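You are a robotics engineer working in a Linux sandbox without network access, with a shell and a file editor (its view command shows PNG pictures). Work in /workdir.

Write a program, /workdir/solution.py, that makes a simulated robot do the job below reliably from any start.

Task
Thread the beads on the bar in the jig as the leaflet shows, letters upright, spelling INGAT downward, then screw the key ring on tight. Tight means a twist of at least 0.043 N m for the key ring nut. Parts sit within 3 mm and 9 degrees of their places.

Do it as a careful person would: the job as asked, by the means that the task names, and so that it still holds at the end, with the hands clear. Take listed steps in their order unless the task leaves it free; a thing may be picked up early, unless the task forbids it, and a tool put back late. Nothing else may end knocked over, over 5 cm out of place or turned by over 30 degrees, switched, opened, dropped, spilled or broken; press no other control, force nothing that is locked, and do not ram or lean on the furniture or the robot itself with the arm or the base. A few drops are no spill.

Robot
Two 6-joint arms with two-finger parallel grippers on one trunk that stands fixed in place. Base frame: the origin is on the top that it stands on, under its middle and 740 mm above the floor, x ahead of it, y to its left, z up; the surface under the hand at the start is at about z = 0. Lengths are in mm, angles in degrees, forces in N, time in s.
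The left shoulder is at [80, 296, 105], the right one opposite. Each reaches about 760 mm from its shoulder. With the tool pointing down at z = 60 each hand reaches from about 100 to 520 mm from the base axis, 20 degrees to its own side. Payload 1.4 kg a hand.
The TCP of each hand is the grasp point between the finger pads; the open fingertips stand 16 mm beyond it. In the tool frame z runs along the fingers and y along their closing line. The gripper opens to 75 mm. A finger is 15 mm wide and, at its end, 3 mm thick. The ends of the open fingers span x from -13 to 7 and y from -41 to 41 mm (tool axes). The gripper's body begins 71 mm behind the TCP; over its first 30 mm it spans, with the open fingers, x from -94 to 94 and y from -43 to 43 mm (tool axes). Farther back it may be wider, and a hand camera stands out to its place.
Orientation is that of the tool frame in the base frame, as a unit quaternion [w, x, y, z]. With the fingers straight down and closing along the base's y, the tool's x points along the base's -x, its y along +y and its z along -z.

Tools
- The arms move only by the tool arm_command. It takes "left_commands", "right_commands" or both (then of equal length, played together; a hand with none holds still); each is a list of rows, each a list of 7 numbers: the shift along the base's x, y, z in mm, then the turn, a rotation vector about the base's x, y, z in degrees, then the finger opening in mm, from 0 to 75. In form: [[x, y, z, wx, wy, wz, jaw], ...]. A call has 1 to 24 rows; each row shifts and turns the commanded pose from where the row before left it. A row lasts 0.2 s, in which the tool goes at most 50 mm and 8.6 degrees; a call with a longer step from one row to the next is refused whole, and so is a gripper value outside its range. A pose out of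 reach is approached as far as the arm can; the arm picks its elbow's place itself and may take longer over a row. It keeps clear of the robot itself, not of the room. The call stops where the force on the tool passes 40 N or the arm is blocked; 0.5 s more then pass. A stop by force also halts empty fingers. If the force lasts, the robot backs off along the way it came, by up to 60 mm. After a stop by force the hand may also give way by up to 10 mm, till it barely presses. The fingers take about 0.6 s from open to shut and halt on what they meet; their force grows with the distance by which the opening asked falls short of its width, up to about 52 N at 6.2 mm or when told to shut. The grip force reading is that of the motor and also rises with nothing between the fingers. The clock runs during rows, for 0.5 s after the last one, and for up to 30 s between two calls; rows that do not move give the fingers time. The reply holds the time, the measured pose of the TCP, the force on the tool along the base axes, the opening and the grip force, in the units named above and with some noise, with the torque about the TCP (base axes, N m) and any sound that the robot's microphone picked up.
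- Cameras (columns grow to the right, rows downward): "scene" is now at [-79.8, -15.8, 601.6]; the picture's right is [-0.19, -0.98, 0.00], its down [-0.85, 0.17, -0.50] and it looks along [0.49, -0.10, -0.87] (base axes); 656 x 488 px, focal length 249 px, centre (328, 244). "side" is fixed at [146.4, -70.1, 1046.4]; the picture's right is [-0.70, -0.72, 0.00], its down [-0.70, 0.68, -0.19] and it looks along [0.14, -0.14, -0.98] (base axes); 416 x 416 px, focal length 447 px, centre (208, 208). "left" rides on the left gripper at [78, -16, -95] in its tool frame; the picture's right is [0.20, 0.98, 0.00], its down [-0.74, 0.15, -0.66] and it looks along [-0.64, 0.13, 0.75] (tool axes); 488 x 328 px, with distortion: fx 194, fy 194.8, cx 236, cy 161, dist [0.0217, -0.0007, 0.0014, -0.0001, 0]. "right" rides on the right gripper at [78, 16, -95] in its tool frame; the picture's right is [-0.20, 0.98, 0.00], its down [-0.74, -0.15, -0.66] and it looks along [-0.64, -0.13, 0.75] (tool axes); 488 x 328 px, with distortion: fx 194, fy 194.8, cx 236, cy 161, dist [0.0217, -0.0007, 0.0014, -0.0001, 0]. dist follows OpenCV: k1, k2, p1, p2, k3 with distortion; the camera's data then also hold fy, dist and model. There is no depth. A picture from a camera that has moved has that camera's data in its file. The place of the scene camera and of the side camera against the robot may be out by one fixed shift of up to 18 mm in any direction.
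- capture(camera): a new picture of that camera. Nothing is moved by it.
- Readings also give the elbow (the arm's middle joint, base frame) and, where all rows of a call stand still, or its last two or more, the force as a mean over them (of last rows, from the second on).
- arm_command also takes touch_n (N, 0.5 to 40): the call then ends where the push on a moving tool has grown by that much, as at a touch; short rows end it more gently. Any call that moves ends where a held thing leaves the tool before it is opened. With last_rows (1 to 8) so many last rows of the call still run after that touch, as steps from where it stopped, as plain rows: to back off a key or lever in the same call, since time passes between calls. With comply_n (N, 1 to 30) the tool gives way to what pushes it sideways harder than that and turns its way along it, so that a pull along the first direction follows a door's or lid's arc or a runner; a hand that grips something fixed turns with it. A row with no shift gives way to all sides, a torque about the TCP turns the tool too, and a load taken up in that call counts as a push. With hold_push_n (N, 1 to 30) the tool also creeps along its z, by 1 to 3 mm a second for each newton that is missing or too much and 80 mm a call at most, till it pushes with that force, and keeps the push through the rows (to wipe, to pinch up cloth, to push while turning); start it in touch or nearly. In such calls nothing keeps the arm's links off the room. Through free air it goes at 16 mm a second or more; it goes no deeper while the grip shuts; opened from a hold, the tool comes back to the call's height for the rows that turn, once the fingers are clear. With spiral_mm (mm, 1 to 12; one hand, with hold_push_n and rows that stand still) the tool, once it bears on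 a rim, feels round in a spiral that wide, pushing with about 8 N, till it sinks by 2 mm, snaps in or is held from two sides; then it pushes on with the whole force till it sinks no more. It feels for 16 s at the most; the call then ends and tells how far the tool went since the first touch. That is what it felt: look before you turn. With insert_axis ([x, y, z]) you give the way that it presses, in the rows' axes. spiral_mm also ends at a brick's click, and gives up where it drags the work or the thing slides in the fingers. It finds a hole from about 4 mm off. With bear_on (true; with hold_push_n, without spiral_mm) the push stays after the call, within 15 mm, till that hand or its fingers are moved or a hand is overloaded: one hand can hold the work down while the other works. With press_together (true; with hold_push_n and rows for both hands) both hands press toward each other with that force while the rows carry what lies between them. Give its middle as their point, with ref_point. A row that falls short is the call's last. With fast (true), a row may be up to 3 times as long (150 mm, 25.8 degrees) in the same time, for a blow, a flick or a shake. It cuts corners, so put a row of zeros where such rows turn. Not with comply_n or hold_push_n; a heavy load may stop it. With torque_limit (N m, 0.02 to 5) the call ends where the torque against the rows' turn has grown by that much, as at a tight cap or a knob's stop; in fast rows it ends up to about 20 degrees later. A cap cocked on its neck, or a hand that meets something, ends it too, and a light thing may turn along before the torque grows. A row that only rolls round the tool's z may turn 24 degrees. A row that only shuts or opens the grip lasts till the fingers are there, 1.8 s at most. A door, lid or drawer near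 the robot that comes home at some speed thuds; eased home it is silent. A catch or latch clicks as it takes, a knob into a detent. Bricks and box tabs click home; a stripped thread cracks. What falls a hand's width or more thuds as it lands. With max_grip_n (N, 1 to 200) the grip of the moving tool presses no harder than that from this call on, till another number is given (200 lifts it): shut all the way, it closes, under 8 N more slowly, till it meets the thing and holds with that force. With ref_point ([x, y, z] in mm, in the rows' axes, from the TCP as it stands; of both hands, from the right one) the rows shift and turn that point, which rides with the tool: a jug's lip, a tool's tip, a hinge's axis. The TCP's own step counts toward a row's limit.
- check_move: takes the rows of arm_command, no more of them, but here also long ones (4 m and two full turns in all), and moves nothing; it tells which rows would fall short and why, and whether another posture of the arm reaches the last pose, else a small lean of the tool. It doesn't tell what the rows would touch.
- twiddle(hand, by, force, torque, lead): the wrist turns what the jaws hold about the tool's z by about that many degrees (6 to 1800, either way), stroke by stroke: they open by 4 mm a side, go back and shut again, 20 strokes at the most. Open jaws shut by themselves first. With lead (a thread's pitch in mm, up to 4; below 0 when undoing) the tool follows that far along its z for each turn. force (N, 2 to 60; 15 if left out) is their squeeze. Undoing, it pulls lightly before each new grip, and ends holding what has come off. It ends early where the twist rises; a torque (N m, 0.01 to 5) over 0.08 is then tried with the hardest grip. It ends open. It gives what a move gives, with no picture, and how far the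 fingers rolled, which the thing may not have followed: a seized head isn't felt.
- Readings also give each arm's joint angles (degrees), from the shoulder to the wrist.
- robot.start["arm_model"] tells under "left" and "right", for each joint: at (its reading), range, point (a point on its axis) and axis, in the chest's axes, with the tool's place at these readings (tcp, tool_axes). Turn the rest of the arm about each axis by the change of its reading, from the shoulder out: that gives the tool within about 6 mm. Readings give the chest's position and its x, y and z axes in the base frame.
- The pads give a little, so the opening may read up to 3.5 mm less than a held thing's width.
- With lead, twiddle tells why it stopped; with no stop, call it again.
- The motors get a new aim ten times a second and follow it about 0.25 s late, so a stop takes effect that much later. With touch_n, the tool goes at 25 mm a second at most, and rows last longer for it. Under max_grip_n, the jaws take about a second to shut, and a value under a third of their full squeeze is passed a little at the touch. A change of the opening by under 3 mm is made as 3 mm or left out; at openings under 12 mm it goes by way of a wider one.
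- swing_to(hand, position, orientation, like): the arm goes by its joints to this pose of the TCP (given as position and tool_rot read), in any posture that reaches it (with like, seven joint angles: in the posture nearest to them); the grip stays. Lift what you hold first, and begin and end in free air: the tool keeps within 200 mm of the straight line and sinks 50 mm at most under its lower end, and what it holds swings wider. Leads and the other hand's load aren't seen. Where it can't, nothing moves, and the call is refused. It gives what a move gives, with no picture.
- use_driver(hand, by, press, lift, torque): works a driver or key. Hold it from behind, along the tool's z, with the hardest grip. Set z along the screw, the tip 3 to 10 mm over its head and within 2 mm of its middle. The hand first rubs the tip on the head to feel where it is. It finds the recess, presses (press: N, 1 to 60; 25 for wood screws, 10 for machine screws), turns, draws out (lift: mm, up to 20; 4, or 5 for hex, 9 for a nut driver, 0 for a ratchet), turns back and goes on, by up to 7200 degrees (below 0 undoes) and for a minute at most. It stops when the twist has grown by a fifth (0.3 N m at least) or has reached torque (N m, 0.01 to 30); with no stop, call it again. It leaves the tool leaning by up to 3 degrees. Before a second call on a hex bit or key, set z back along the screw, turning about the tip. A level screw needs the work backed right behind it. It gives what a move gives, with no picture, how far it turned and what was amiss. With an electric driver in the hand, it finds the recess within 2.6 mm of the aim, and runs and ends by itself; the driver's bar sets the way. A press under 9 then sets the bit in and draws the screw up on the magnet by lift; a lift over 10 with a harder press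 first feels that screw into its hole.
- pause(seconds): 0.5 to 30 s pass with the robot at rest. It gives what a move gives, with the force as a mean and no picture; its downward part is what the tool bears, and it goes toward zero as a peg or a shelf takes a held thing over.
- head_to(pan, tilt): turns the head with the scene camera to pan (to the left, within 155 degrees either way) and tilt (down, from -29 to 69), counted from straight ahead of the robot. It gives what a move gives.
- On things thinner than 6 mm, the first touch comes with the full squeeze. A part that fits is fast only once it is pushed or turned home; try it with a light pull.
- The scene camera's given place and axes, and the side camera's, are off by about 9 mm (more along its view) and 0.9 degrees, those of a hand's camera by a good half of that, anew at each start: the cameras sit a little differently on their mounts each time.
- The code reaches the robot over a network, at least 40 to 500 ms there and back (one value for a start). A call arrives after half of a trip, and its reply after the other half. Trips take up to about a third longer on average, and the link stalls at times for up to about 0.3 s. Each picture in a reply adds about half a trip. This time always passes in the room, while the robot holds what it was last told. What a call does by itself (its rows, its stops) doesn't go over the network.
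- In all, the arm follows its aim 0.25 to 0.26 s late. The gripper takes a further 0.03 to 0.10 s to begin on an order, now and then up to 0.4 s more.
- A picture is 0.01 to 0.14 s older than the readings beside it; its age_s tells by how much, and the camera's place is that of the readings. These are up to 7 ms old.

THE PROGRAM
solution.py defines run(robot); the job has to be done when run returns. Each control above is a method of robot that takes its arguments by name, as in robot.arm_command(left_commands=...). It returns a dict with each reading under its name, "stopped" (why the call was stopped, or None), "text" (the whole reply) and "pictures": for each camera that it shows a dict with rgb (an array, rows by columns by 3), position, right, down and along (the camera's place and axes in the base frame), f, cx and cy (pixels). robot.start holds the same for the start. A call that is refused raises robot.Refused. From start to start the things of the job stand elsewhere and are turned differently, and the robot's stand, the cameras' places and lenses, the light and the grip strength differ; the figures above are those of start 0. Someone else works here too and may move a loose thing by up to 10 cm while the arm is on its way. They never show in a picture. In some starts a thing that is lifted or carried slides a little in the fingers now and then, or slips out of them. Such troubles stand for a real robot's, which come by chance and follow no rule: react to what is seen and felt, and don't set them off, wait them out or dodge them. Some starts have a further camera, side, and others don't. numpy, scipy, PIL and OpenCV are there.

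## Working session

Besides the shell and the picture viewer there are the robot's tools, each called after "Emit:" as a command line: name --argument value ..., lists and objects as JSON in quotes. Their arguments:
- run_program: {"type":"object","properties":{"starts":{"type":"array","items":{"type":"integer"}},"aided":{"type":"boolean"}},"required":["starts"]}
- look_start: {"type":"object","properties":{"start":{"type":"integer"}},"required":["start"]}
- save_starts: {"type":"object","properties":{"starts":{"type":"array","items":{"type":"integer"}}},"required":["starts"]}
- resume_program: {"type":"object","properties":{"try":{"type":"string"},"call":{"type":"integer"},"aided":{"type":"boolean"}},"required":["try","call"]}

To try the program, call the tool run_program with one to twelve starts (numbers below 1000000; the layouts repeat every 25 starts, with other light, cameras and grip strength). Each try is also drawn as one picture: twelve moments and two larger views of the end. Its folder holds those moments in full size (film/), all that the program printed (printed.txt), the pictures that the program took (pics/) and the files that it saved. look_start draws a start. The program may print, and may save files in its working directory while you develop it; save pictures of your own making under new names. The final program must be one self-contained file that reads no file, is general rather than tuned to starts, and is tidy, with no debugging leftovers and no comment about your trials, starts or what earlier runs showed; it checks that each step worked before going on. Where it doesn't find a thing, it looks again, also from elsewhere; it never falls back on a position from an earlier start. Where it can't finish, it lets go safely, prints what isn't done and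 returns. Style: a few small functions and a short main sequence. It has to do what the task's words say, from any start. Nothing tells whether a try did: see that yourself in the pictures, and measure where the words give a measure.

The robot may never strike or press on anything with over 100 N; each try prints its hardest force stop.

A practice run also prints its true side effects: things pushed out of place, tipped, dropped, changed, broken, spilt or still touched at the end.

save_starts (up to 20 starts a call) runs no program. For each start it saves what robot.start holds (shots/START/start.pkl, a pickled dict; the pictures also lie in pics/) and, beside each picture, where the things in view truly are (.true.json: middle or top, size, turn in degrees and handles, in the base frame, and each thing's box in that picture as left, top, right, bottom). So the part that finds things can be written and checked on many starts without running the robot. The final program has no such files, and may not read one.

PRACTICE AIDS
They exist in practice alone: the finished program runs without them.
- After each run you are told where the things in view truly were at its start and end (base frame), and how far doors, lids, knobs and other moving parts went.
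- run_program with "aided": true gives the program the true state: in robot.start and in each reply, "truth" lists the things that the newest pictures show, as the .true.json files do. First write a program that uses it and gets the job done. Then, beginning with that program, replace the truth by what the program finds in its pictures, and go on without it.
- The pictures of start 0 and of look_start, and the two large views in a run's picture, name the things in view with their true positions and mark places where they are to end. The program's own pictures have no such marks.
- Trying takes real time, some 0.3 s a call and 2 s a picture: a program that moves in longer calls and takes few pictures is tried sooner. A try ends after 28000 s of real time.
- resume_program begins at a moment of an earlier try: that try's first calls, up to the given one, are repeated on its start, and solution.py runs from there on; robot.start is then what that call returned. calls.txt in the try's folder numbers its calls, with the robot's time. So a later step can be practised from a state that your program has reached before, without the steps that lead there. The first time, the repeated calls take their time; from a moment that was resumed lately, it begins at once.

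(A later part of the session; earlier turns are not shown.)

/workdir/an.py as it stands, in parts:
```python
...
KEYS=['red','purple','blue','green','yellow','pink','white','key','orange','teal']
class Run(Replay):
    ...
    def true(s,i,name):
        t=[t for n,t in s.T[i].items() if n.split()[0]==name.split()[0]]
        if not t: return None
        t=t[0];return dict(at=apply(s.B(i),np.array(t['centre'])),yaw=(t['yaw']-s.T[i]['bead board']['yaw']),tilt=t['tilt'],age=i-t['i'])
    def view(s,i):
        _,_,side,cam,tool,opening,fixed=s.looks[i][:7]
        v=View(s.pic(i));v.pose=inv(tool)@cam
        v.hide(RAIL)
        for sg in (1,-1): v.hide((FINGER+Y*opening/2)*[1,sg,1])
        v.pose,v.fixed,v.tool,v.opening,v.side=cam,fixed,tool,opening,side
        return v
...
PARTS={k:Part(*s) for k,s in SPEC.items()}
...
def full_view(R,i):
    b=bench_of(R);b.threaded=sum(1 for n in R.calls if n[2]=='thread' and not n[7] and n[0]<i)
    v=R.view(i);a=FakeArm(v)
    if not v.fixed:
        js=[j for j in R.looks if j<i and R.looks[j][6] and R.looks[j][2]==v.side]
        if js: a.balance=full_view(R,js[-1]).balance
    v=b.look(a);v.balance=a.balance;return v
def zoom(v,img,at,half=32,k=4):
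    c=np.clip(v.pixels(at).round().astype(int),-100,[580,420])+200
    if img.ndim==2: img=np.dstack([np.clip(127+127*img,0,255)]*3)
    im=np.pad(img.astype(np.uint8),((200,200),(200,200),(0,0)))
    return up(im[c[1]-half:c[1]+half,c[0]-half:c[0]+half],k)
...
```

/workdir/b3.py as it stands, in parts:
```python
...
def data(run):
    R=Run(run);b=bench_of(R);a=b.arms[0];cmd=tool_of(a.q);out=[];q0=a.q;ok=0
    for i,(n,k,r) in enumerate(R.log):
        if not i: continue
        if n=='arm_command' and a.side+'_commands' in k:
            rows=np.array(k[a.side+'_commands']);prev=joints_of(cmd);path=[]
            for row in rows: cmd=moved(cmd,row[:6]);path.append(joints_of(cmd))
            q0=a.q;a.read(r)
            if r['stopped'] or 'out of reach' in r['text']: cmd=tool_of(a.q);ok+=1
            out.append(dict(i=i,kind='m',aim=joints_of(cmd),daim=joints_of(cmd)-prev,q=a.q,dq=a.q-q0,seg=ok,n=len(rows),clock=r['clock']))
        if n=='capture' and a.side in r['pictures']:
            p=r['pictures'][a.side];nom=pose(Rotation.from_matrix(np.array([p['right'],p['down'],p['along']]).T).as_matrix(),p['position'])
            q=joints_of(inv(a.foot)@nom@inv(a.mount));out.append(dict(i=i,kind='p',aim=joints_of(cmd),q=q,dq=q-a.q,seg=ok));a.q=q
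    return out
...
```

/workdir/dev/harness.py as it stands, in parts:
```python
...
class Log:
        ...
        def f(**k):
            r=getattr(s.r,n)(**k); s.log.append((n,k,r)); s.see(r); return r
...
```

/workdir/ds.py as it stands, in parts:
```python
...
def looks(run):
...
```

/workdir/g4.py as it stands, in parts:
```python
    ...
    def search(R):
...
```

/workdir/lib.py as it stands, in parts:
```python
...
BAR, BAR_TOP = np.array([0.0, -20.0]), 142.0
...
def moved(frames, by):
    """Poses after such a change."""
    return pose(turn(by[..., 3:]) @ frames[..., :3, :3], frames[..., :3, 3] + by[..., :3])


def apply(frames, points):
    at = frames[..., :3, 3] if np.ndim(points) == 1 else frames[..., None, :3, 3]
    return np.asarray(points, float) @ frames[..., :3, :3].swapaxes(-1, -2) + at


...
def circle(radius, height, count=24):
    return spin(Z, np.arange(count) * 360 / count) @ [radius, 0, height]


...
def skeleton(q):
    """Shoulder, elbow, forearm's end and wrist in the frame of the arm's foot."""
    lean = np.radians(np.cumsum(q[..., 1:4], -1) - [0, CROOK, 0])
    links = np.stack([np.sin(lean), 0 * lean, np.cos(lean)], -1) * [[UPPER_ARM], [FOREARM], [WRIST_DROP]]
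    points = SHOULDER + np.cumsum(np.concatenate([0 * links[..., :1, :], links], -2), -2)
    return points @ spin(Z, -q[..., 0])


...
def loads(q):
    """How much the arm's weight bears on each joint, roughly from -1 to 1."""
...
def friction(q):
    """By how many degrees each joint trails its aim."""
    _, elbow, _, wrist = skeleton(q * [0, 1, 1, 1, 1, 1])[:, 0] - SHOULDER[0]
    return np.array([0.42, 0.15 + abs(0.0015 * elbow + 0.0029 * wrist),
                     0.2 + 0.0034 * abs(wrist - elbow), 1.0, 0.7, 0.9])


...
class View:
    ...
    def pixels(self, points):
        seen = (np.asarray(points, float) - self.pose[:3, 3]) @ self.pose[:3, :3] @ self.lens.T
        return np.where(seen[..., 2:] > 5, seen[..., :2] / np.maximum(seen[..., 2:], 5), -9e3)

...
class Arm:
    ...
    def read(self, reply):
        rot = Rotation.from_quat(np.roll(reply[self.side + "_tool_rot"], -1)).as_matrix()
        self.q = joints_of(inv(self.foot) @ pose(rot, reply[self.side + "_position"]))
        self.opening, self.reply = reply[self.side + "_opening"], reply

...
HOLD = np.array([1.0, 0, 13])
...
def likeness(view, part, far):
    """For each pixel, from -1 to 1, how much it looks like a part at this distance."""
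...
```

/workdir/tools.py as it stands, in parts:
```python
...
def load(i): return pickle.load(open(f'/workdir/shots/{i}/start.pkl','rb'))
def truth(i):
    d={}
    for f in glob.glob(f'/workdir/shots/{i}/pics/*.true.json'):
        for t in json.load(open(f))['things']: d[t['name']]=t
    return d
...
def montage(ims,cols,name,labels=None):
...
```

```bash
cd /workdir; cat > b5.py <<'E'
import pickle,numpy as np,cv2,sys
np.set_printoptions(precision=2,suppress=True,linewidth=200)
runs=sys.argv[1:];W=1400;H=125;im=np.full((6*H,W,3),255,np.uint8)
d=pickle.load(open(f'runs/{runs[0]}/creep.pkl','rb'))[:42];print(np.diff(d[0][3]),d[1][3][0]-d[0][3][-1])
for j in range(6):
    c=np.mean([x[0][j] for x in d]);y=lambda v:int(j*H+H/2-(v-c)*22)
    for t,(aim,step,qs,ts) in enumerate(d):
        x=t*33;cv2.line(im,(x,y(aim[j])),(x+33,y(aim[j])),(0,0,255))
        for k,q in enumerate(qs): cv2.circle(im,(x+8+k*7,y(q[j])),1,(0,0,0),-1)
cv2.imwrite('tmp/m.png',im)
for run in runs:
  d=pickle.load(open(f'runs/{run}/creep.pkl','rb'))
  A=np.array([x[0] for x in d]);S=np.array([x[1] for x in d]);Q=np.array([x[2] for x in d]);way=np.repeat([-1,1]*5,7)[:,None]
  mv=(Q[1:,-1]-Q[:-1,-1])*way[1:];E=(A[:,None]-Q)[1:]*way[1:,None]
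  for j in range(6):
    m=mv[:,j]>0.15;w=way[1:,0];e=E[:,-1,j].copy()
    for s in(1,-1): e[w==s]-=e[(w==s)&m].mean()
    print(j,'lead by time',E[m,:,j].mean(0),'sd',e[m].std().round(2),'by step',np.array([e[m&np.isclose(abs(S[1:,j]),s)].mean() for s in(.2,.3,.5,.8)]),'rev',e[m&(np.arange(1,70)%7==0)].mean().round(2),'stuck max',e[~m].max().round(2))
E
python3 b5.py 021_start101 021_start108 2>/dev/null
```

```text
[1.2 1.2 1.1] 1.2000000000000002
0 lead by time [0.31 0.29 0.28 0.26] sd 0.1 by step [-0.01  0.01  0.03  0.07] rev -0.06 stuck max 0.3
1 lead by time [1.27 1.2  1.19 1.16] sd 0.17 by step [ 0.07 -0.01  0.13  0.04] rev -0.24 stuck max 0.34
2 lead by time [0.83 0.77 0.74 0.72] sd 0.22 by step [ 0.02 -0.01 -0.06  0.03] rev 0.2 stuck max 0.39
3 lead by time [0.82 0.73 0.71 0.7 ] sd 0.16 by step [-0.01  0.05 -0.    0.07] rev -0.01 stuck max 0.37
4 lead by time [0.76 0.7  0.7  0.7 ] sd 0.19 by step [-0.01 -0.05  0.07  0.09] rev -0.14 stuck max 0.3
5 lead by time [0.65 0.56 0.56 0.56] sd 0.11 by step [-0.04  0.01 -0.02  0.07] rev -0.0 stuck max 0.32
0 lead by time [0.36 0.34 0.33 0.32] sd 0.13 by step [0.01 0.04 0.08 0.07] rev -0.15 stuck max 0.17
1 lead by time [1.33 1.27 1.27 1.23] sd 0.23 by step [-0.01  0.04  0.02  0.04] rev -0.46 stuck max 0.4
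2 lead by time [0.78 0.74 0.71 0.68] sd 0.25 by step [-0.16  0.08 -0.07  0.17] rev 0.02 stuck max 0.28
3 lead by time [0.82 0.71 0.71 0.7 ] sd 0.19 by step [-0.14  0.02  0.    0.13] rev 0.01 stuck max 0.26
4 lead by time [0.85 0.79 0.79 0.78] sd 0.16 by step [-0.03  0.06  0.03  0.05] rev -0.13 stuck max 0.23
5 lead by time [0.71 0.64 0.64 0.63] sd 0.14 by step [-0.04  0.02  0.03  0.02] rev 0.04 stuck max 0.44
```

View /workdir/tmp/m.png

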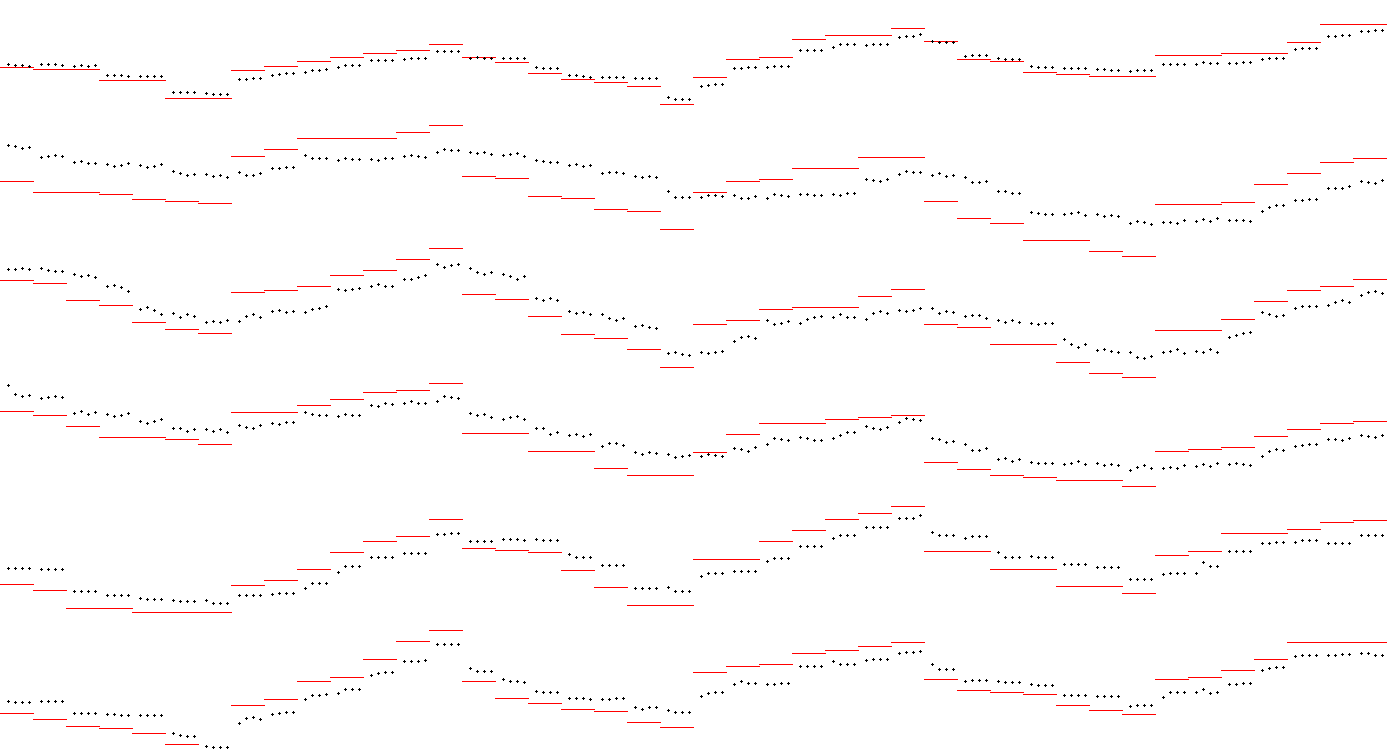

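```bash
cd /workdir; cat > v8.py <<'E'
from an import *
import glob
ims=[];lab=[]
for key,name in(('white','white bead'),('key','key ring')):
  for run in sorted(glob.glob('runs/020_*'))+['runs/019_start10','runs/019_start7']:
    R=Run(run[5:]);c=[n for n in R.calls if n[2]=='check_load' and [x for x in n[5] if isinstance(x,dict) and 'side' in x][0]['load']==name and n[0] in R.looks]
    hi=[n[0] for n in c if R.looks[n[0]][4][2,3]>120];lo=[n[0] for n in c if R.looks[n[0]][4][2,3]<120]
    for i in lo[-1:]+hi[:1]+hi[2:3]:
        v=R.view(i);im=zoom(v,255*(v.rgb/255)**0.7,apply(v.tool,HOLD-(Z*8 if key=='key' else 0)),28,3);ims.append(im);lab.append(f'{run[-3:]}:{i}')
montage(ims,9,'m',lab)
E
python3 v8.py
```

```text
(no output)
```

View /workdir/tmp/m.png

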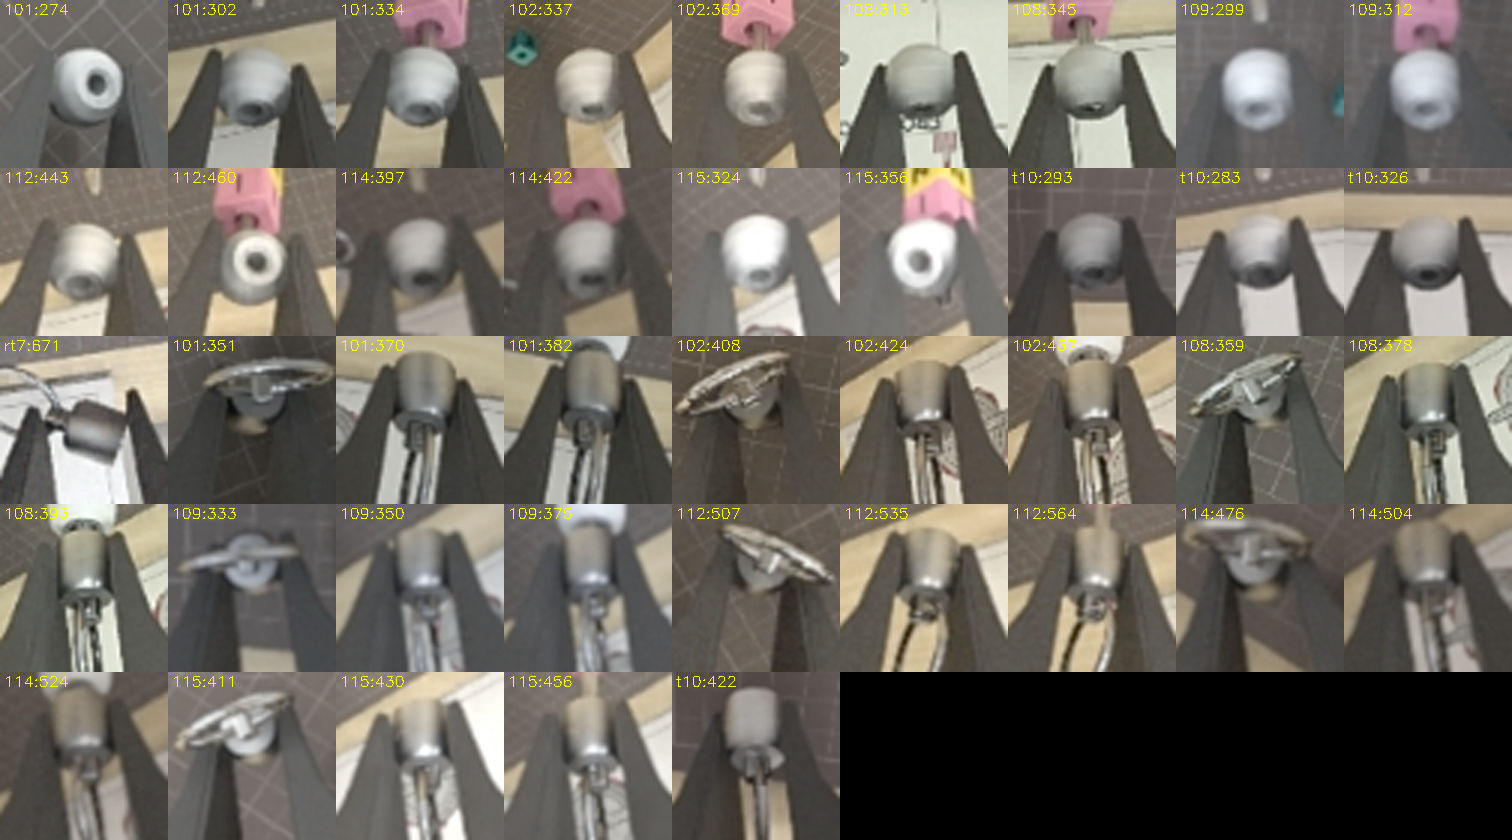

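```bash
cd /workdir; cat > v9.py <<'E'
from an import *
for run in sys.argv[1:]:
    R=Run(run);c=[n for n in R.calls if n[2]=='screw_tight']
    if not c: continue
    i0,i1=c[0][3],c[0][0];print(run,i0,i1);ids=[i for i in R.looks if i0-3<=i<=i1+3]
    for key in ('red','purple','green','pink','white'):
        o=[];
        for i in ids:
            t=R.true(i,key);o.append('%d'%((t['yaw']-R.true(ids[0],key)['yaw']+180)%360-180) if not t['age'] else '.')
        print(' ',key,' '.join(o))
    print('  nut z',' '.join('%.0f'%R.true(i,'key')['at'][2] for i in ids))
    print('  nut xy',' '.join('%.0f,%.0f'%tuple(R.true(i,'key')['at'][:2]-BAR) for i in ids))
    print('  white z',' '.join('%.0f'%R.true(i,'white')['at'][2] for i in ids))
    print('  nut yaw step',np.array([(R.true(j,'key')['yaw']-R.true(i,'key')['yaw']+180)%360-180 for i,j in zip(ids,ids[1:])]).astype(int))
E
python3 v9.py 020_start101 020_start102 020_start108 020_start114; cat v4.py | head -20
python3 - <<'E'
from tools import *
import collections,os
c=collections.Counter()
for i in range(25):
    if os.path.exists(f'shots/{i}'):
        for n,t in truth(i).items():
            if 'bead' in n and 'board' not in n and 'leaf' not in n or 'nut' in n: c[n.split()[0],round(t['tilt']/10)*10]+=1
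print(sorted(c.items()))
E
```

```text
020_start101 382 534
  red 0 0 0 -2 -1 -3 3 3 4 1 3 3 0 0 1 1 0 1
  purple 0 0 -1 -3 -2 -3 2 3 4 0 3 3 -1 -1 0 0 -1 0
  green 0 0 0 -2 -1 -2 3 3 4 1 3 3 -1 -1 0 -1 -1 -1
  pink 0 0 0 -2 -1 -3 3 3 4 0 3 3 -2 -2 0 -1 -1 -1
  white 0 0 0 -2 -2 -3 2 2 3 -1 3 3 -1 -1 2 1 1 1
  nut z 157 157 157 157 157 156 156 156 156 155 155 155 155 155 154 154 154 154
  nut xy -1,1 -1,-1 -0,0 -1,-1 -1,-1 -1,-1 -1,-1 -1,-1 -1,-1 -1,-1 -1,-1 -1,-1 -1,-1 -1,-1 -1,-1 -1,-1 -1,-1 -1,-1
  white z 126 126 126 126 126 126 126 126 126 126 126 126 126 126 126 126 126 126
  nut yaw step [   0  -96 -128 -167 -134 -111 -130 -164 -132 -113 -131 -166 -132 -111 -134 -164 -130]
020_start102 437 590
  red 0 0 -2 -3 -6 -5 -5 -6 -11 -10 -3 -3 -7 -7 -6 -6 -9 -10 -11
  purple 0 0 -3 -4 -7 -7 -7 -8 -12 -11 -4 -4 -8 -8 -7 -8 -10 -11 -12
  green 0 0 -2 -3 -8 -7 -7 -8 -13 -12 -5 -5 -9 -9 -8 -8 -11 -12 -13
  pink 0 0 -2 -3 -9 -8 -7 -8 -13 -12 -5 -5 -9 -9 -7 -8 -11 -11 -13
  white 0 0 -2 -3 -11 -10 -9 -10 -15 -14 -7 -7 -11 -11 -10 -10 -13 -14 -15
  nut z 157 157 157 157 157 156 156 156 156 155 155 155 155 155 154 154 154 154 154
  nut xy 1,1 0,0 0,0 0,0 0,0 0,0 0,0 0,0 0,0 -1,-1 -1,-1 0,0 0,0 0,0 0,0 0,0 0,0 0,0 0,0
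  white z 126 126 126 126 126 126 126 126 126 126 126 126 126 126 126 126 126 126 126
  nut yaw step [   0  -94 -128 -170 -130 -112 -132 -166 -129 -113 -133 -165 -132 -109 -131 -168 -129  -22]
020_start108 393 568
  red 0 0 -2 -3 -2 0 0 0 62 62 62 65 65 64 64 64 65 63 68 67
  purple 0 0 -2 -4 -2 -1 0 0 61 62 62 64 64 64 64 64 64 63 68 66
  green 0 -1 -3 -4 -2 -1 -1 -1 61 61 61 64 64 63 63 63 64 62 67 66
  pink 0 0 -2 -4 -2 0 0 0 63 63 63 65 66 65 65 65 65 64 69 67
  white 0 0 -3 -4 -3 0 0 0 62 62 62 65 65 65 65 64 65 63 68 66
  nut z 157 157 157 157 157 156 156 156 156 156 155 155 155 155 155 154 154 154 154 154
  nut xy 1,2 0,0 0,0 0,0 -1,-1 0,0 0,0 0,0 0,0 0,0 0,0 0,0 0,0 0,0 0,0 0,0 0,0 0,0 0,0 0,0
  white z 126 126 126 126 126 126 126 126 126 126 126 126 126 126 126 126 126 126 126 126
  nut yaw step [   0  -94 -130 -129 -104 -128 -132  -98 -131 -130 -100 -128 -133  -99 -130 -164 -129 -117  -88]
020_start114 524 674
  red 0 0 -3 -4 -9 -9 -7 -7 -7 -6 -6 -7 -8 -7 -8 -8 -8 -8
  purple 0 -1 -4 -4 -9 -9 -7 -8 -8 -7 -7 -8 -9 -8 -9 -9 -9 -9
  green 0 0 -3 -3 -8 -8 -6 -7 -7 -6 -6 -6 -7 -7 -8 -8 -8 -8
  pink 0 0 -3 -3 -10 -10 -8 -8 -8 -7 -7 -8 -9 -9 -10 -10 -10 -10
  white 0 0 -2 -3 -10 -10 -7 -8 -8 -7 -5 -6 -7 -7 -8 -8 -8 -8
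  nut z 157 157 157 157 157 156 156 156 156 155 155 155 155 155 154 154 154 154
  nut xy 1,0 1,-1 1,-1 1,-1 1,-1 1,-1 1,-1 1,-1 1,-1 1,-1 1,-1 1,-1 1,-1 1,-1 1,-1 1,-1 1,-1 1,-1
  white z 126 126 126 126 126 126 126 126 126 126 126 126 126 126 126 126 126 126
  nut yaw step [   0  -91 -132 -163 -132 -113 -132 -164 -131 -113 -132 -165 -131 -112 -131 -167 -130]
from an import *
for run in sys.argv[1:]:
    R=Run(run);print(run)
    for n in R.calls:
        i,_,f,i0,before,after,r,exc,cpu=n
        if f=='take' and not exc: held=after[1]['held'];op=after[1]['opening'];i1=i;T0=after[1]['tool']
        if f=='check_load':
            a=after[1];t=R.true(i,a['load']);c=12.6*Z*(a['load']=='key ring')
            d=apply(inv(a['tool']),t['at'])-apply(held,c);tilt=np.degrees(np.arccos((a['tool']@held)[2,2]))
            if norm(d)>2 or abs(tilt-t['tilt'])>4: print('  ',i1,i,a['load'],'slide(tool)',d,'world',a['tool'][:3,:3]@d,'tilt',tilt.round(),t['tilt'],'open',op,a['opening'],'held',held[:3,3],'age',t['age'])
        if exc and f=='thread': print('  ',i,exc[:90])
[(('blue', 0), 21), (('blue', 90), 2), (('green', 0), 21), (('green', 30), 1), (('green', 90), 1), (('key', 80), 1), (('key', 90), 21), (('orange', 0), 23), (('pink', 0), 22), (('pink', 90), 1), (('purple', 0), 21), (('purple', 90), 2), (('red', 0), 21), (('red', 90), 1), (('teal', 0), 23), (('white', 0), 19), (('white', 80), 1), (('white', 100), 1), (('white', 180), 2), (('yellow', 0), 22), (('yellow', 90), 1)]
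```

```bash
cd /workdir; cat > v10.py <<'E'
from an import *
for run in sys.argv[1:]:
    R=Run(run);c=[n for n in R.calls if n[2]=='screw_tight']
    i0,i1=c[0][3],c[0][0];ids=[i for i in R.looks if i0-3<=i<=i1+3]
    print(run,' '.join('%d/%d(%d)%s'%(R.true(i,'charm')['yaw'],R.true(i,'charm')['tilt'],R.true(i,'charm')['age'],'') if 0 else '%d,%d,%d'%((R.T[i]['charm bar']['yaw']-R.T[i]['bead board']['yaw']+180)%360-180,R.T[i]['charm bar']['tilt'],R.T[i]['charm bar']['centre'][2]) for i in ids));print(ids)
R=Run('020_start108')
for i in range(444,466):
    n,k,r=R.log[i]
    if n=='arm_command': print(i,len(k['right_commands']),k['right_commands'][0][6],r['right_position'],r['right_ft_force'],r['right_torque'],r['right_opening'],r['stopped'])
ids=[i for i in R.looks if 435<i<480]
montage([zoom(R.view(i),255*(R.view(i).rgb/255)**.7,np.r_[BAR,140],60,3) for i in ids],4,'m',ids)
E
python3 v10.py 020_start101 020_start102 020_start108 020_start114; python3 v4.py 020_start104 020_start108 020_start115 020_start112 020_start109 | awk '{ if ($0 !~ /slide/) print; else print }' | grep -v "age [1-9]" | awk 'length<260' | python3 -c "
import sys,re
for l in sys.stdin:
    m=re.search(r'world \[(.*?)\]',l)
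    if not m or sum(float(x)**2 for x in m.group(1).split())>16: print(l.rstrip())"
```

```text
020_start101 0,1,76 0,0,76 0,0,76 -2,0,76 -1,0,76 -3,0,76 -2,0,76 -2,0,76 0,0,76 -2,0,76 -2,0,76 -2,0,76 -3,0,76 -3,0,76 -2,0,76 -2,0,76 -3,0,76 -3,0,76
[382, 385, 393, 401, 410, 419, 428, 436, 444, 453, 462, 471, 480, 489, 498, 508, 517, 526]
020_start102 1,0,76 0,0,76 -1,0,76 -2,0,76 -3,0,76 -2,0,76 -1,0,76 -2,0,76 -3,0,76 -2,0,76 -2,0,76 -2,0,76 -3,0,76 -3,0,76 -2,0,76 -3,0,76 -2,0,76 -3,0,76 -2,0,76
[437, 441, 451, 459, 469, 476, 484, 493, 502, 509, 516, 525, 532, 543, 550, 557, 566, 573, 583]
020_start108 1,1,76 1,0,76 0,0,76 -2,0,76 0,0,76 -2,0,76 -2,0,76 -2,0,76 -2,0,76 -2,0,76 -2,0,76 -2,0,76 -1,0,76 -2,0,76 -2,0,76 -2,0,76 -1,0,76 -1,0,76 -2,0,76 -3,0,76
[393, 397, 406, 416, 425, 435, 444, 453, 462, 471, 479, 487, 495, 504, 513, 522, 531, 540, 550, 560]
020_start114 2,0,76 2,0,76 -2,0,76 -3,0,76 -2,0,76 -2,0,76 -2,0,76 -3,0,76 -2,0,76 -2,0,76 -2,0,76 -2,0,76 -3,0,76 -2,0,76 -3,0,76 -3,0,76 -3,0,76 -3,0,76
[524, 528, 535, 544, 553, 561, 570, 579, 588, 596, 605, 614, 624, 634, 641, 650, 657, 668]
445 1 38.0 [359.4, -203.4, 160.4] [-2.0, 0.6, -0.7] [-0.01, -0.01, -0.06] 37.8 None
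446 1 38.0 [358.9, -203.0, 160.4] [-2.5, -0.6, -1.4] [-0.03, 0.02, 0.01] 37.8 None
447 2 0.0 [358.1, -202.8, 160.4] [-1.6, 0.2, -0.4] [-0.03, -0.03, -0.03] 21.7 None
448 24 0.0 [353.7, -200.2, 163.0] [-1.5, -0.2, -0.2] [0.05, -0.01, 0.02] 21.7 None
449 18 0.0 [350.6, -194.7, 160.0] [-2.3, -1.4, -0.8] [0.04, -0.08, 0.0] 21.3 None
450 2 38.0 [349.4, -195.2, 159.8] [-1.6, -1.3, -2.2] [0.04, 0.01, 0.02] 37.4 None
451 24 38.0 [353.3, -202.9, 160.0] [2.0, 0.9, 1.3] [0.01, -0.02, -0.05] 37.4 None
452 20 38.0 [358.7, -204.3, 159.5] [-1.7, 1.5, -0.9] [-0.03, -0.02, -0.05] 37.4 None
454 1 38.0 [358.3, -203.6, 159.9] [-2.4, 0.0, -1.9] [-0.02, -0.03, -0.06] 37.4 None
455 1 38.0 [359.0, -202.7, 160.1] [-3.1, -0.2, -1.6] [-0.01, -0.05, -0.05] 37.4 None
456 2 0.0 [359.2, -202.8, 160.6] [-1.0, -0.1, -0.1] [0.01, 0.02, -0.02] 13.3 None
457 24 0.0 [352.7, -200.7, 162.9] [-1.5, -0.7, -1.2] [0.06, 0.01, 0.01] 13.3 None
458 18 0.0 [350.5, -195.6, 160.2] [-2.0, -2.0, 0.3] [0.05, -0.03, -0.02] 13.3 None
459 2 38.0 [349.5, -195.9, 159.9] [-1.1, -1.3, -1.7] [0.0, -0.02, 0.02] 38.1 None
460 24 38.0 [355.4, -203.9, 160.5] [-0.2, 0.5, 0.2] [-0.02, 0.0, 0.02] 38.1 None
461 19 38.0 [359.8, -204.3, 159.7] [-2.3, 0.6, -1.8] [-0.02, 0.0, -0.03] 38.1 None
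463 1 38.0 [358.7, -203.6, 159.7] [-1.9, -0.1, -2.0] [-0.03, -0.02, -0.04] 38.1 None
464 1 38.0 [359.6, -203.1, 159.9] [-1.8, 0.0, -2.2] [-0.03, -0.01, -0.02] 38.1 None
465 2 0.0 [360.5, -202.4, 160.6] [-0.9, 0.2, -0.6] [0.02, 0.03, -0.03] 12.9 None
020_start104
   110 Trouble('the purple bead does not go on the bar')
   305 308 purple bead slide(tool) [-5.9  0.1  5.8] world [-0.3 -0.5 -8.2] tilt 3.0 5 open 13.7 13.7 held [ 2.7  0.  12.3] age 0
020_start108
   311 313 white bead slide(tool) [ 3.5  0.1 -1.9] world [ 0.9 -3.9  0.3] tilt 0.0 179 open 15.0 15.0 held [-0.1 -0.  13.2] age 0
020_start115
020_start112
   45 Trouble('the red bead does not go on the bar')
   132 Trouble('the left arm was stopped: stopped in row 12 (left hand): the held thing left the
020_start109
   29 Trouble('the right arm was stopped: stopped in row 13 (right hand): the held thing left th
```

View /workdir/tmp/m.png

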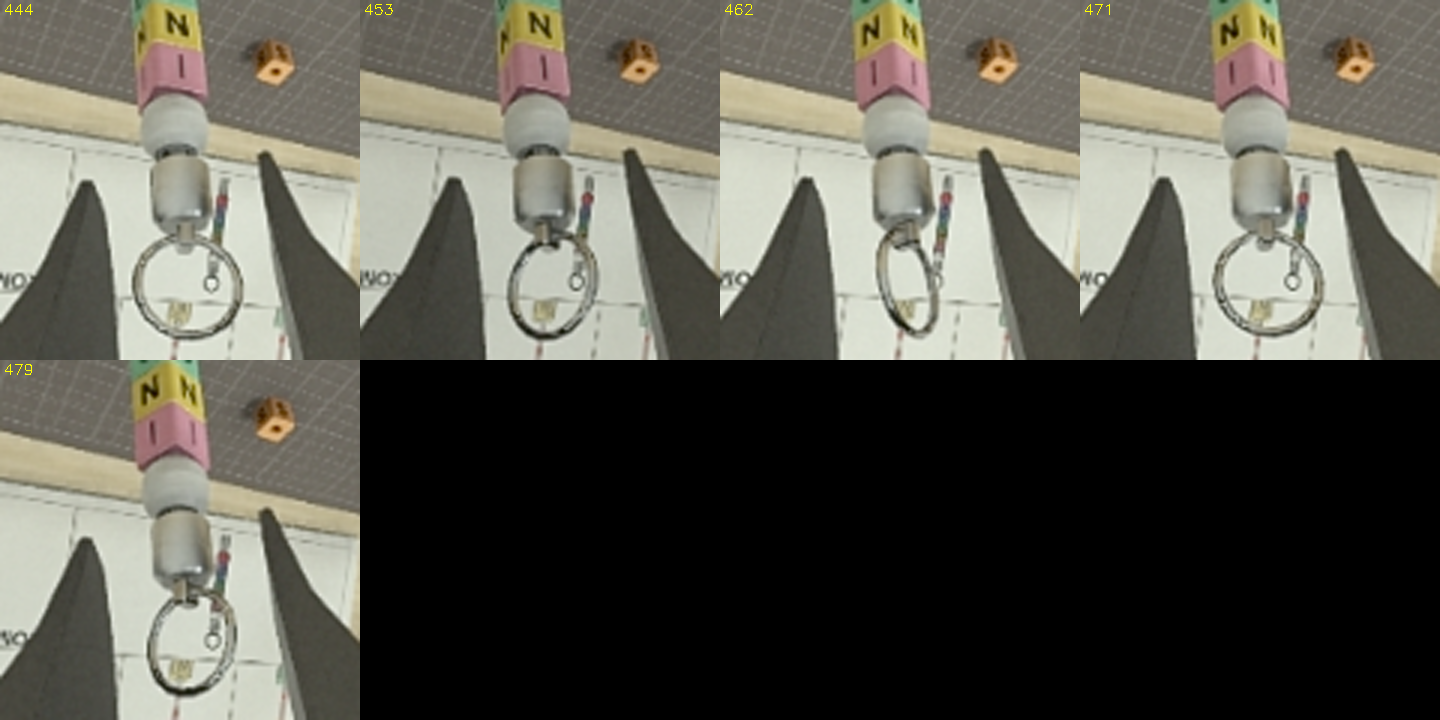

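```bash
cd /workdir; cat > ds2.py <<'E'
from an import *
import glob
def build():
    out=[]
    for run in sorted(glob.glob('runs/0[12][0-9]_*')):
        run=run[5:]
        if run<'018' or run[:3]=='021' or not os.path.exists(f'runs/{run}/log.pkl'): continue
        R=Run(run)
        if 'bead board' not in R.T[-1]: continue
        for i,L in R.looks.items():
            if 'bead board' not in R.T[i]: continue
            cam=L[3];v=None
            for key in KEYS:
                t=R.true(i,key)
                if t is None or t['age']: continue
                loc=apply(inv(cam),t['at']);px=loc[:2]/loc[2]*194+[236,161]
                if not((px>12)&(px<[476,316])).all(): continue
                if v is None: v=R.view(i)
                px=v.pixels(t['at']).astype(int).clip(0,[487,327])
                hand=norm(apply(inv(L[4]),t['at'])-HOLD)<(22 if key=='key' else 10) and L[5]<20
                out.append(dict(run=run,i=i,key=key,far=norm(loc),fixed=L[6],hand=hand,bar=norm(t['at'][:2]-BAR)<6,hid=v.hidden[max(px[1]-4,0):px[1]+5,max(px[0]-4,0):px[0]+5].mean(),opening=L[5],**t))
    pickle.dump(out,open('tmp/ds2.pkl','wb'))
_R={}
def run_of(n):
    if n not in _R: _R[n]=Run(n)
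    return _R[n]
def view_of(d): return full_view(run_of(d['run']),d['i'])
def samples(key=None,lo=0,hi=1e9,f=lambda d:True,n=None,seed=0):
    D=[d for d in pickle.load(open('tmp/ds2.pkl','rb')) if (key is None or d['key'] in key.split(',')) and lo<=d['far']<=hi and f(d)]
    if n and len(D)>n: D=[D[k] for k in sorted(np.random.default_rng(seed).choice(len(D),n,False))]
    return D
ground_=lambda d: not d['hand'] and not d['bar'] and d['at'][2]<32 and d['hid']<0.3 and d['fixed']
if __name__=='__main__':
    build()
    for k in KEYS: print(k,len(samples(k,0,200,ground_)),len(samples(k,200,400,ground_)),len(samples(k,f=lambda d:d['hand'])))
E
python3 ds2.py; cat > v11.py <<'E'
from ds2 import *
key=sys.argv[1];D=samples(key,int(sys.argv[2]),int(sys.argv[3]),ground_,int(sys.argv[4]));a=[]
for d in D:
    v=view_of(d);h=int(30*150/d['far']*(1 if key=='key' else .6));a+=[cv2.resize(zoom(v,x,d['at'],h,2),(120,120),interpolation=cv2.INTER_CUBIC) for x in(255*(v.rgb/255)**.7,likeness(v,PARTS[key],d['far']))]
montage(a,12,'m',[x for d in D for x in(d['run'][2:3]+d['run'][9:]+':%d'%d['i'],d['tilt'])])
E
python3 v11.py key 0 200 48
```

```text
red 103 143 51
purple 142 164 81
blue 76 206 40
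green 94 239 46
yellow 143 277 27
pink 109 307 27
white 120 277 32
key 200 291 55
orange 111 629 0
teal 133 543 0
```

View /workdir/tmp/m.png

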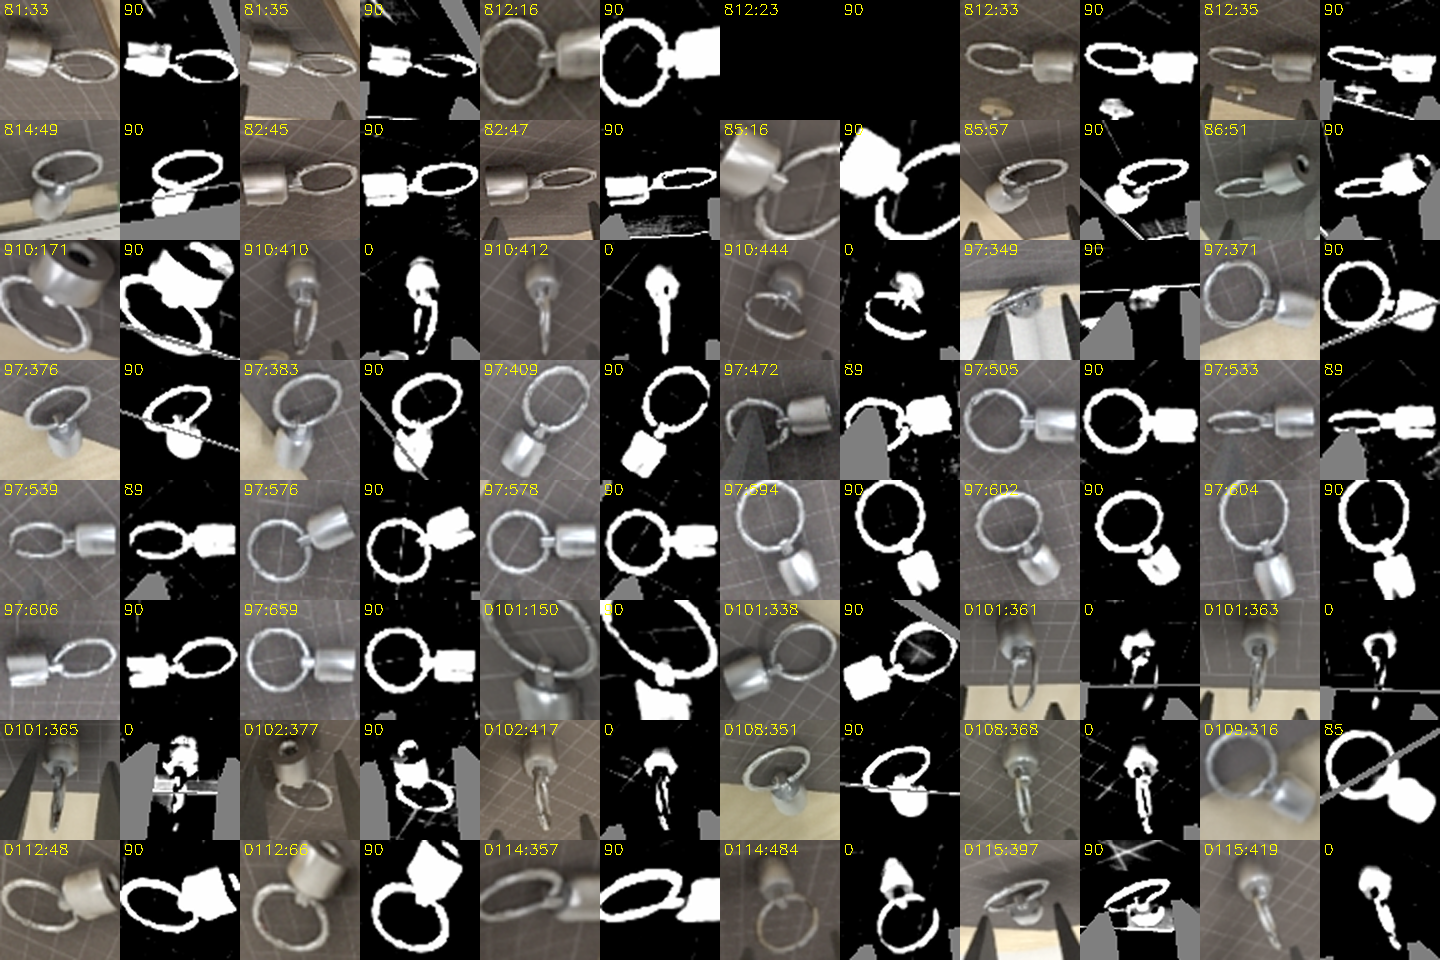

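```bash
cd /workdir; cp -r src src_old3; grep -n "def stand_back" -A14 src_old2/*.py; grep -n "def hand_over" -A25 src_old2/*.py; cat > b6.py <<'E'
import pickle,numpy as np
exec(open('lib.py').read());np.set_printoptions(precision=3,suppress=True,linewidth=200)
D=pickle.load(open('tmp/b3.pkl','rb'));rec=[]
for run,d in D.items():
    for m,p in zip(d,d[1:]):
        if m['kind']=='m' and p['kind']=='p' and m['seg']==0 and m['i']<330 and abs(m['aim']-p['q']).max()<4: rec.append((m['aim']-p['q'],np.sign(m['daim'])*(abs(m['dq'])>2),p['q']))
e,w,q=map(np.array,zip(*rec));sk=skeleton(q*[0,1,1,1,1,1])[:,:,0]-20;el,wr=sk[:,1],sk[:,3];ld=loads(q)
for j in range(6):
    m=w[:,j]!=0;f=np.array([friction(x) for x in q])[:,j]
    feats={1:[1+0*el,el/100,wr/100],2:[1+0*el,(wr-el)/100],3:[1+0*el,abs(ld[:,3])],4:[1+0*el,abs(ld[:,4])]}.get(j,[1+0*el])
    A=np.c_[np.array(feats).T*w[:,j:j+1],np.array(feats).T]
    s=least_squares(lambda x:A[m]@x-e[m,j],np.zeros(A.shape[1]),loss='soft_l1',f_scale=.2)
    print(j,m.sum(),s.x,'mad',np.median(abs(s.fun))*1.48,'old',np.median(abs(e[m,j]-(w[:,j]*f)[m]))*1.48)
E
python3 b6.py; sed -i 's/if play==2: q=.*/if play==2: q=q-state(np.array([0.2,0.08,0.03,0.07,0.13,0.12]))[k]/' b1.py; python3 b1.py 020_start101 020_start108 020_start114
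```

```text
src_old2/60_bench.py:97:    def stand_back(self, arm, spot):
src_old2/60_bench.py-98-        """Moves an arm to where it is clear of everything, and far from a spot."""
src_old2/60_bench.py-99-        q = lattice(span(-50, 50, 10), [-5, 15], [65, 80, 95], [80], [0], [0])
src_old2/60_bench.py-100-        room = self.clearance(arm, q, 75)
src_old2/60_bench.py-101-        far = norm(arm.balls(q, 75)[0] - spot, axis=-1).min(-1)
src_old2/60_bench.py-102-        self.travel(arm, q[(np.minimum(far, 350) + 8 * np.minimum(room, 70) - abs(q[:, 0])).argmax()])
src_old2/60_bench.py-103-
src_old2/60_bench.py-104-    def look(self, arm):
src_old2/60_bench.py-105-        """A picture by an arm's camera, with its colours, and with what is no ground hidden."""
src_old2/60_bench.py-106-        view = arm.look()
src_old2/60_bench.py-107-        view.hide(block(JIG_HALF + 1, JIG_TOP + 1) + [*BAR, 0])
src_old2/60_bench.py-108-        view.hide(block([9, 9], FOOT_TOP + BEAD * self.threaded) + [*BAR, 0])
src_old2/60_bench.py-109-        view.hide(apply(self.leaflet, [[x, share * LEAFLET_DEPTH - 3, share * LEAFLET_HEIGHT]
src_old2/60_bench.py-110-                                       for x in (-LEAFLET_HALF - 5, LEAFLET_HALF + 5) for share in (0, 1)]))
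src_old2/60_bench.py-111-        red, green, blue = np.moveaxis(cv2.GaussianBlur(np.log(view.rgb + 5), (0, 0), 0.6), -1, 0)
src_old2/80_handle.py:107:def hand_over(bench, part):
src_old2/80_handle.py-108-    """Lets the other arm bring a part within the reach of the one that threads."""
src_old2/80_handle.py-109-    main, helper = bench.arms
src_old2/80_handle.py-110-    bench.stand_back(main, part.pose[:3, 3])
src_old2/80_handle.py-111-    try:
src_old2/80_handle.py-112-        if len(helper.fixes) < 4:
src_old2/80_handle.py-113-            calibrate(bench, helper, sorted(SURVEY, key=lambda one: norm(one - helper.stand[:2, 3]))[:5])
src_old2/80_handle.py-114-        fetch(bench, helper, part)
src_old2/80_handle.py-115-    finally:
src_old2/80_handle.py-116-        if helper.load:
src_old2/80_handle.py-117-            free_hand(bench, helper)
src_old2/80_handle.py-118-        bench.stand_back(helper, np.append(BAR, 0))
src_old2/80_handle.py-119-
src_old2/80_handle.py-120-
src_old2/80_handle.py-121-def fetch(bench, arm, part):
src_old2/80_handle.py-122-    """Takes a part one step on: to a better pose or onto the bar. Tells whether there was a way."""
src_old2/80_handle.py-123-    for _ in range(3):
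src_old2/80_handle.py-124-        plan = best_plan(bench, arm, part)
src_old2/80_handle.py-125-        if plan.ease <= 0:
src_old2/80_handle.py-126-            return False
src_old2/80_handle.py-127-        if approach(bench, arm, part, plan):
src_old2/80_handle.py-128-            take(bench, arm, part, plan)
src_old2/80_handle.py-129-            (thread if plan.threads else set_down)(bench, arm, plan)
src_old2/80_handle.py-130-            break
src_old2/80_handle.py-131-    return True
src_old2/80_handle.py-132-
0 375 [0.362 0.021] mad 0.23765179590117838 old 0.2441591740058574
1 407 [-0.778 -0.205  0.637  0.779  0.134 -0.318] mad 0.3605010206548156 old 0.44540026201020694
2 485 [ 1.641 -0.253  0.226 -0.127] mad 0.4855936233905572 old 0.5245857994281335
3 459 [ 0.818  0.365 -0.085 -0.259] mad 0.36416000498463 old 0.3978835627802971
4 352 [0.733 0.681 0.002 0.085] mad 0.1930020983734417 old 0.2526566203762935
5 422 [ 0.821 -0.019] mad 0.25085885837586736 old 0.27545581123324214
020_start101 93 creep [1.07 2.04 3.29]
   0 rms [0.63 0.4  0.43 0.13 0.1  0.17] 
   1 rms [0.35 0.29 0.28 0.09 0.07 0.08] [0.17 0.07 0.03 0.07 0.12 0.12]
   2 rms [0.36 0.32 0.3  0.1  0.07 0.07] [ -0.65 154.73  18.35  -8.86  58.2    8.64]
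   3 rms [0.34 0.29 0.28 0.09 0.07 0.08] [0.18 0.07 0.04 0.07 0.12 0.12]
020_start108 85 creep [1.62 2.26 2.71]
   0 rms [0.77 0.46 0.65 0.16 0.12 0.15] 
   1 rms [0.44 0.36 0.47 0.13 0.08 0.09] [0.23 0.08 0.   0.06 0.15 0.14]
   2 rms [0.51 0.39 0.52 0.14 0.08 0.09] [36.4  -2.74 29.29 -4.97 -1.67  0.1 ]
   3 rms [0.45 0.37 0.46 0.14 0.08 0.09] [0.25 0.09 0.01 0.05 0.15 0.15]
020_start114 107 creep [1.17 2.24 2.95]
   0 rms [0.63 0.46 0.36 0.13 0.12 0.2 ] 
   1 rms [0.31 0.28 0.27 0.11 0.08 0.08] [0.18 0.06 0.05 0.08 0.12 0.13]
   2 rms [0.3  0.29 0.29 0.12 0.08 0.08] [ 15.67  18.31   0.24 -12.79  -1.27  -5.  ]
   3 rms [0.28 0.27 0.28 0.11 0.08 0.08] [0.2  0.06 0.05 0.08 0.12 0.13]
```

```bash
cd /workdir; grep -n "arm_command" runs/020_start108/calls.txt | head -2; python3 - <<'E'
import re
s=open('b3.py').read().split("if __name__")[0]
for variant in ["row[:6]","row[:6].round(1)","row[:6].round(2)","np.r_[row[:3].round(1),row[3:6].round(2)]"]:
    g={};exec(s.replace("moved(cmd,row[:6])","moved(cmd,%s)"%variant),g);np=g['np']
    for run in('020_start108','020_start101'):
        d=[m for m in g['data'](run) if m['kind']=='m' and m['seg']==0]
        print(variant,run,np.mean([m['aim']-m['q'] for m in d[-130:-110]],0),np.mean([m['aim']-m['q'] for m in d[-24:-4]],0))
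E
```

```text
1:1 5.0 s arm_command
3:3 6.9 s arm_command
row[:6] 020_start108 [ 0.37  0.4  -0.8   0.76 -0.08  0.59] [ 1.61 -1.   -0.39  1.52  0.39  1.95]
row[:6] 020_start101 [ 0.2   0.9  -0.66  0.46 -0.18  0.36] [ 0.84  1.56 -1.65  0.6  -0.    1.08]
row[:6].round(1) 020_start108 [-0.8   0.32 -0.23  0.18 -1.84 -2.23] [ 0.01 -3.4   4.55 -4.45 -0.57 -2.97]
row[:6].round(1) 020_start101 [-0.05  0.85 -1.2   0.98 -0.11  0.89] [ 3.84  1.6  -2.02  1.46  8.57  8.83]
row[:6].round(2) 020_start108 [ 0.37  0.41 -0.79  0.76 -0.16  0.37] [ 1.65 -0.98 -0.42  1.6   0.23  1.36]
row[:6].round(2) 020_start101 [ 0.17  0.82 -0.54  0.34 -0.23  0.23] [ 0.77  1.51 -1.56  0.54 -0.18  0.67]
np.r_[row[:3].round(1),row[3:6].round(2)] 020_start108 [-0.09  0.75 -0.87  0.55 -0.28 -0.09] [ 0.06  0.67 -1.09  0.72 -0.19 -0.25]
np.r_[row[:3].round(1),row[3:6].round(2)] 020_start101 [-0.08  0.8  -1.12  0.96 -0.28 -0.03] [-0.1   0.72 -1.02  0.84 -0.35 -0.22]
```

```bash
cd /workdir; sed -i 's/moved(cmd,row\[:6\])/moved(cmd,np.r_[row[:3].round(1),row[3:6].round(2)])/' b3.py; python3 b3.py | cut -c1-200 | head -8; sed -i "s/and m\['i'\]<330//" b6.py; python3 b6.py
```

```text
100 n28 | f0.37/0.40 o-0.02 s0.14 | f0.82/0.87 o+0.21 s0.66 | f0.78/0.85 o-0.07 s0.52 | f0.71/1.07 o-0.05 s0.21 | f0.71/1.01 o+0.04 s0.14 | f0.56/0.89 o-0.03 s0.11 
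101 n94 | f0.30/0.31 o-0.01 s0.17 | f1.05/1.04 o-0.12 s0.61 | f1.03/1.06 o-0.04 s0.45 | f0.83/1.08 o-0.04 s0.21 | f0.89/1.01 o+0.07 s0.29 | f0.82/1.28 o-0.03 s0.26 
102 n95 | f0.35/0.39 o-0.12 s0.20 | f0.88/0.89 o+0.05 s0.51 | f0.90/0.95 o-0.22 s0.23 | f0.88/1.16 o-0.06 s0.29 | f0.84/1.03 o+0.03 s0.18 | f0.84/1.35 o-0.10 s0.19 
103 n35 | f0.32/0.33 o-0.03 s0.15 | f1.21/1.21 o-0.16 s0.37 | f0.90/0.93 o-0.03 s0.48 | f0.79/1.05 o+0.04 s0.25 | f0.72/0.88 o+0.13 s0.30 | f0.83/1.26 o-0.04 s0.17 
104 n95 | f0.44/0.45 o+0.01 s0.19 | f1.16/1.17 o-0.10 s0.38 | f1.02/1.09 o-0.02 s0.38 | f0.80/1.10 o-0.03 s0.69 | f0.83/1.15 o+0.11 s0.25 | f0.83/1.32 o+0.01 s0.26 
105 n22 | f62.81/125.24 o-62.51 s233.60 | f-61.32/-123.66 o-62.72 s249.52 | f63.08/125.74 o-62.38 s220.53 | f50.83/-32.09 o-50.07 s236.94 | f-54.87/-110.23 o-55.61 s243.24 | f-49.18/34.33 o-49.94 s236
106 n34 | f0.47/0.46 o+0.06 s0.15 | f1.15/1.24 o-0.17 s0.37 | f1.01/1.07 o-0.14 s0.35 | f0.88/1.06 o-0.06 s0.26 | f0.82/0.90 o-0.06 s0.20 | f0.92/1.12 o+0.08 s0.17 
108 n85 | f0.33/0.35 o+0.17 s0.14 | f0.96/1.02 o-0.06 s0.59 | f1.05/1.16 o-0.14 s0.29 | f0.92/1.14 o+0.04 s0.41 | f0.90/1.01 o+0.09 s0.18 | f0.91/1.26 o+0.04 s0.20 
0 568 [0.381 0.026] mad 0.20345280565043203 old 0.19908517843838916
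1 634 [-0.579 -0.1    0.554  0.595  0.146 -0.276] mad 0.2810553302001237 old 0.40653861274778574
2 747 [ 0.834  0.067  0.114 -0.095] mad 0.33642517704328034 old 0.38774196283529505
3 724 [ 0.794  0.507 -0.03  -0.064] mad 0.2703183403758764 old 0.3187445375047187
4 558 [ 0.751  0.664 -0.013  0.2  ] mad 0.18332967252008692 old 0.2605168398718848
5 670 [ 0.83 -0.01] mad 0.2219703731137235 old 0.24033577514219495
```

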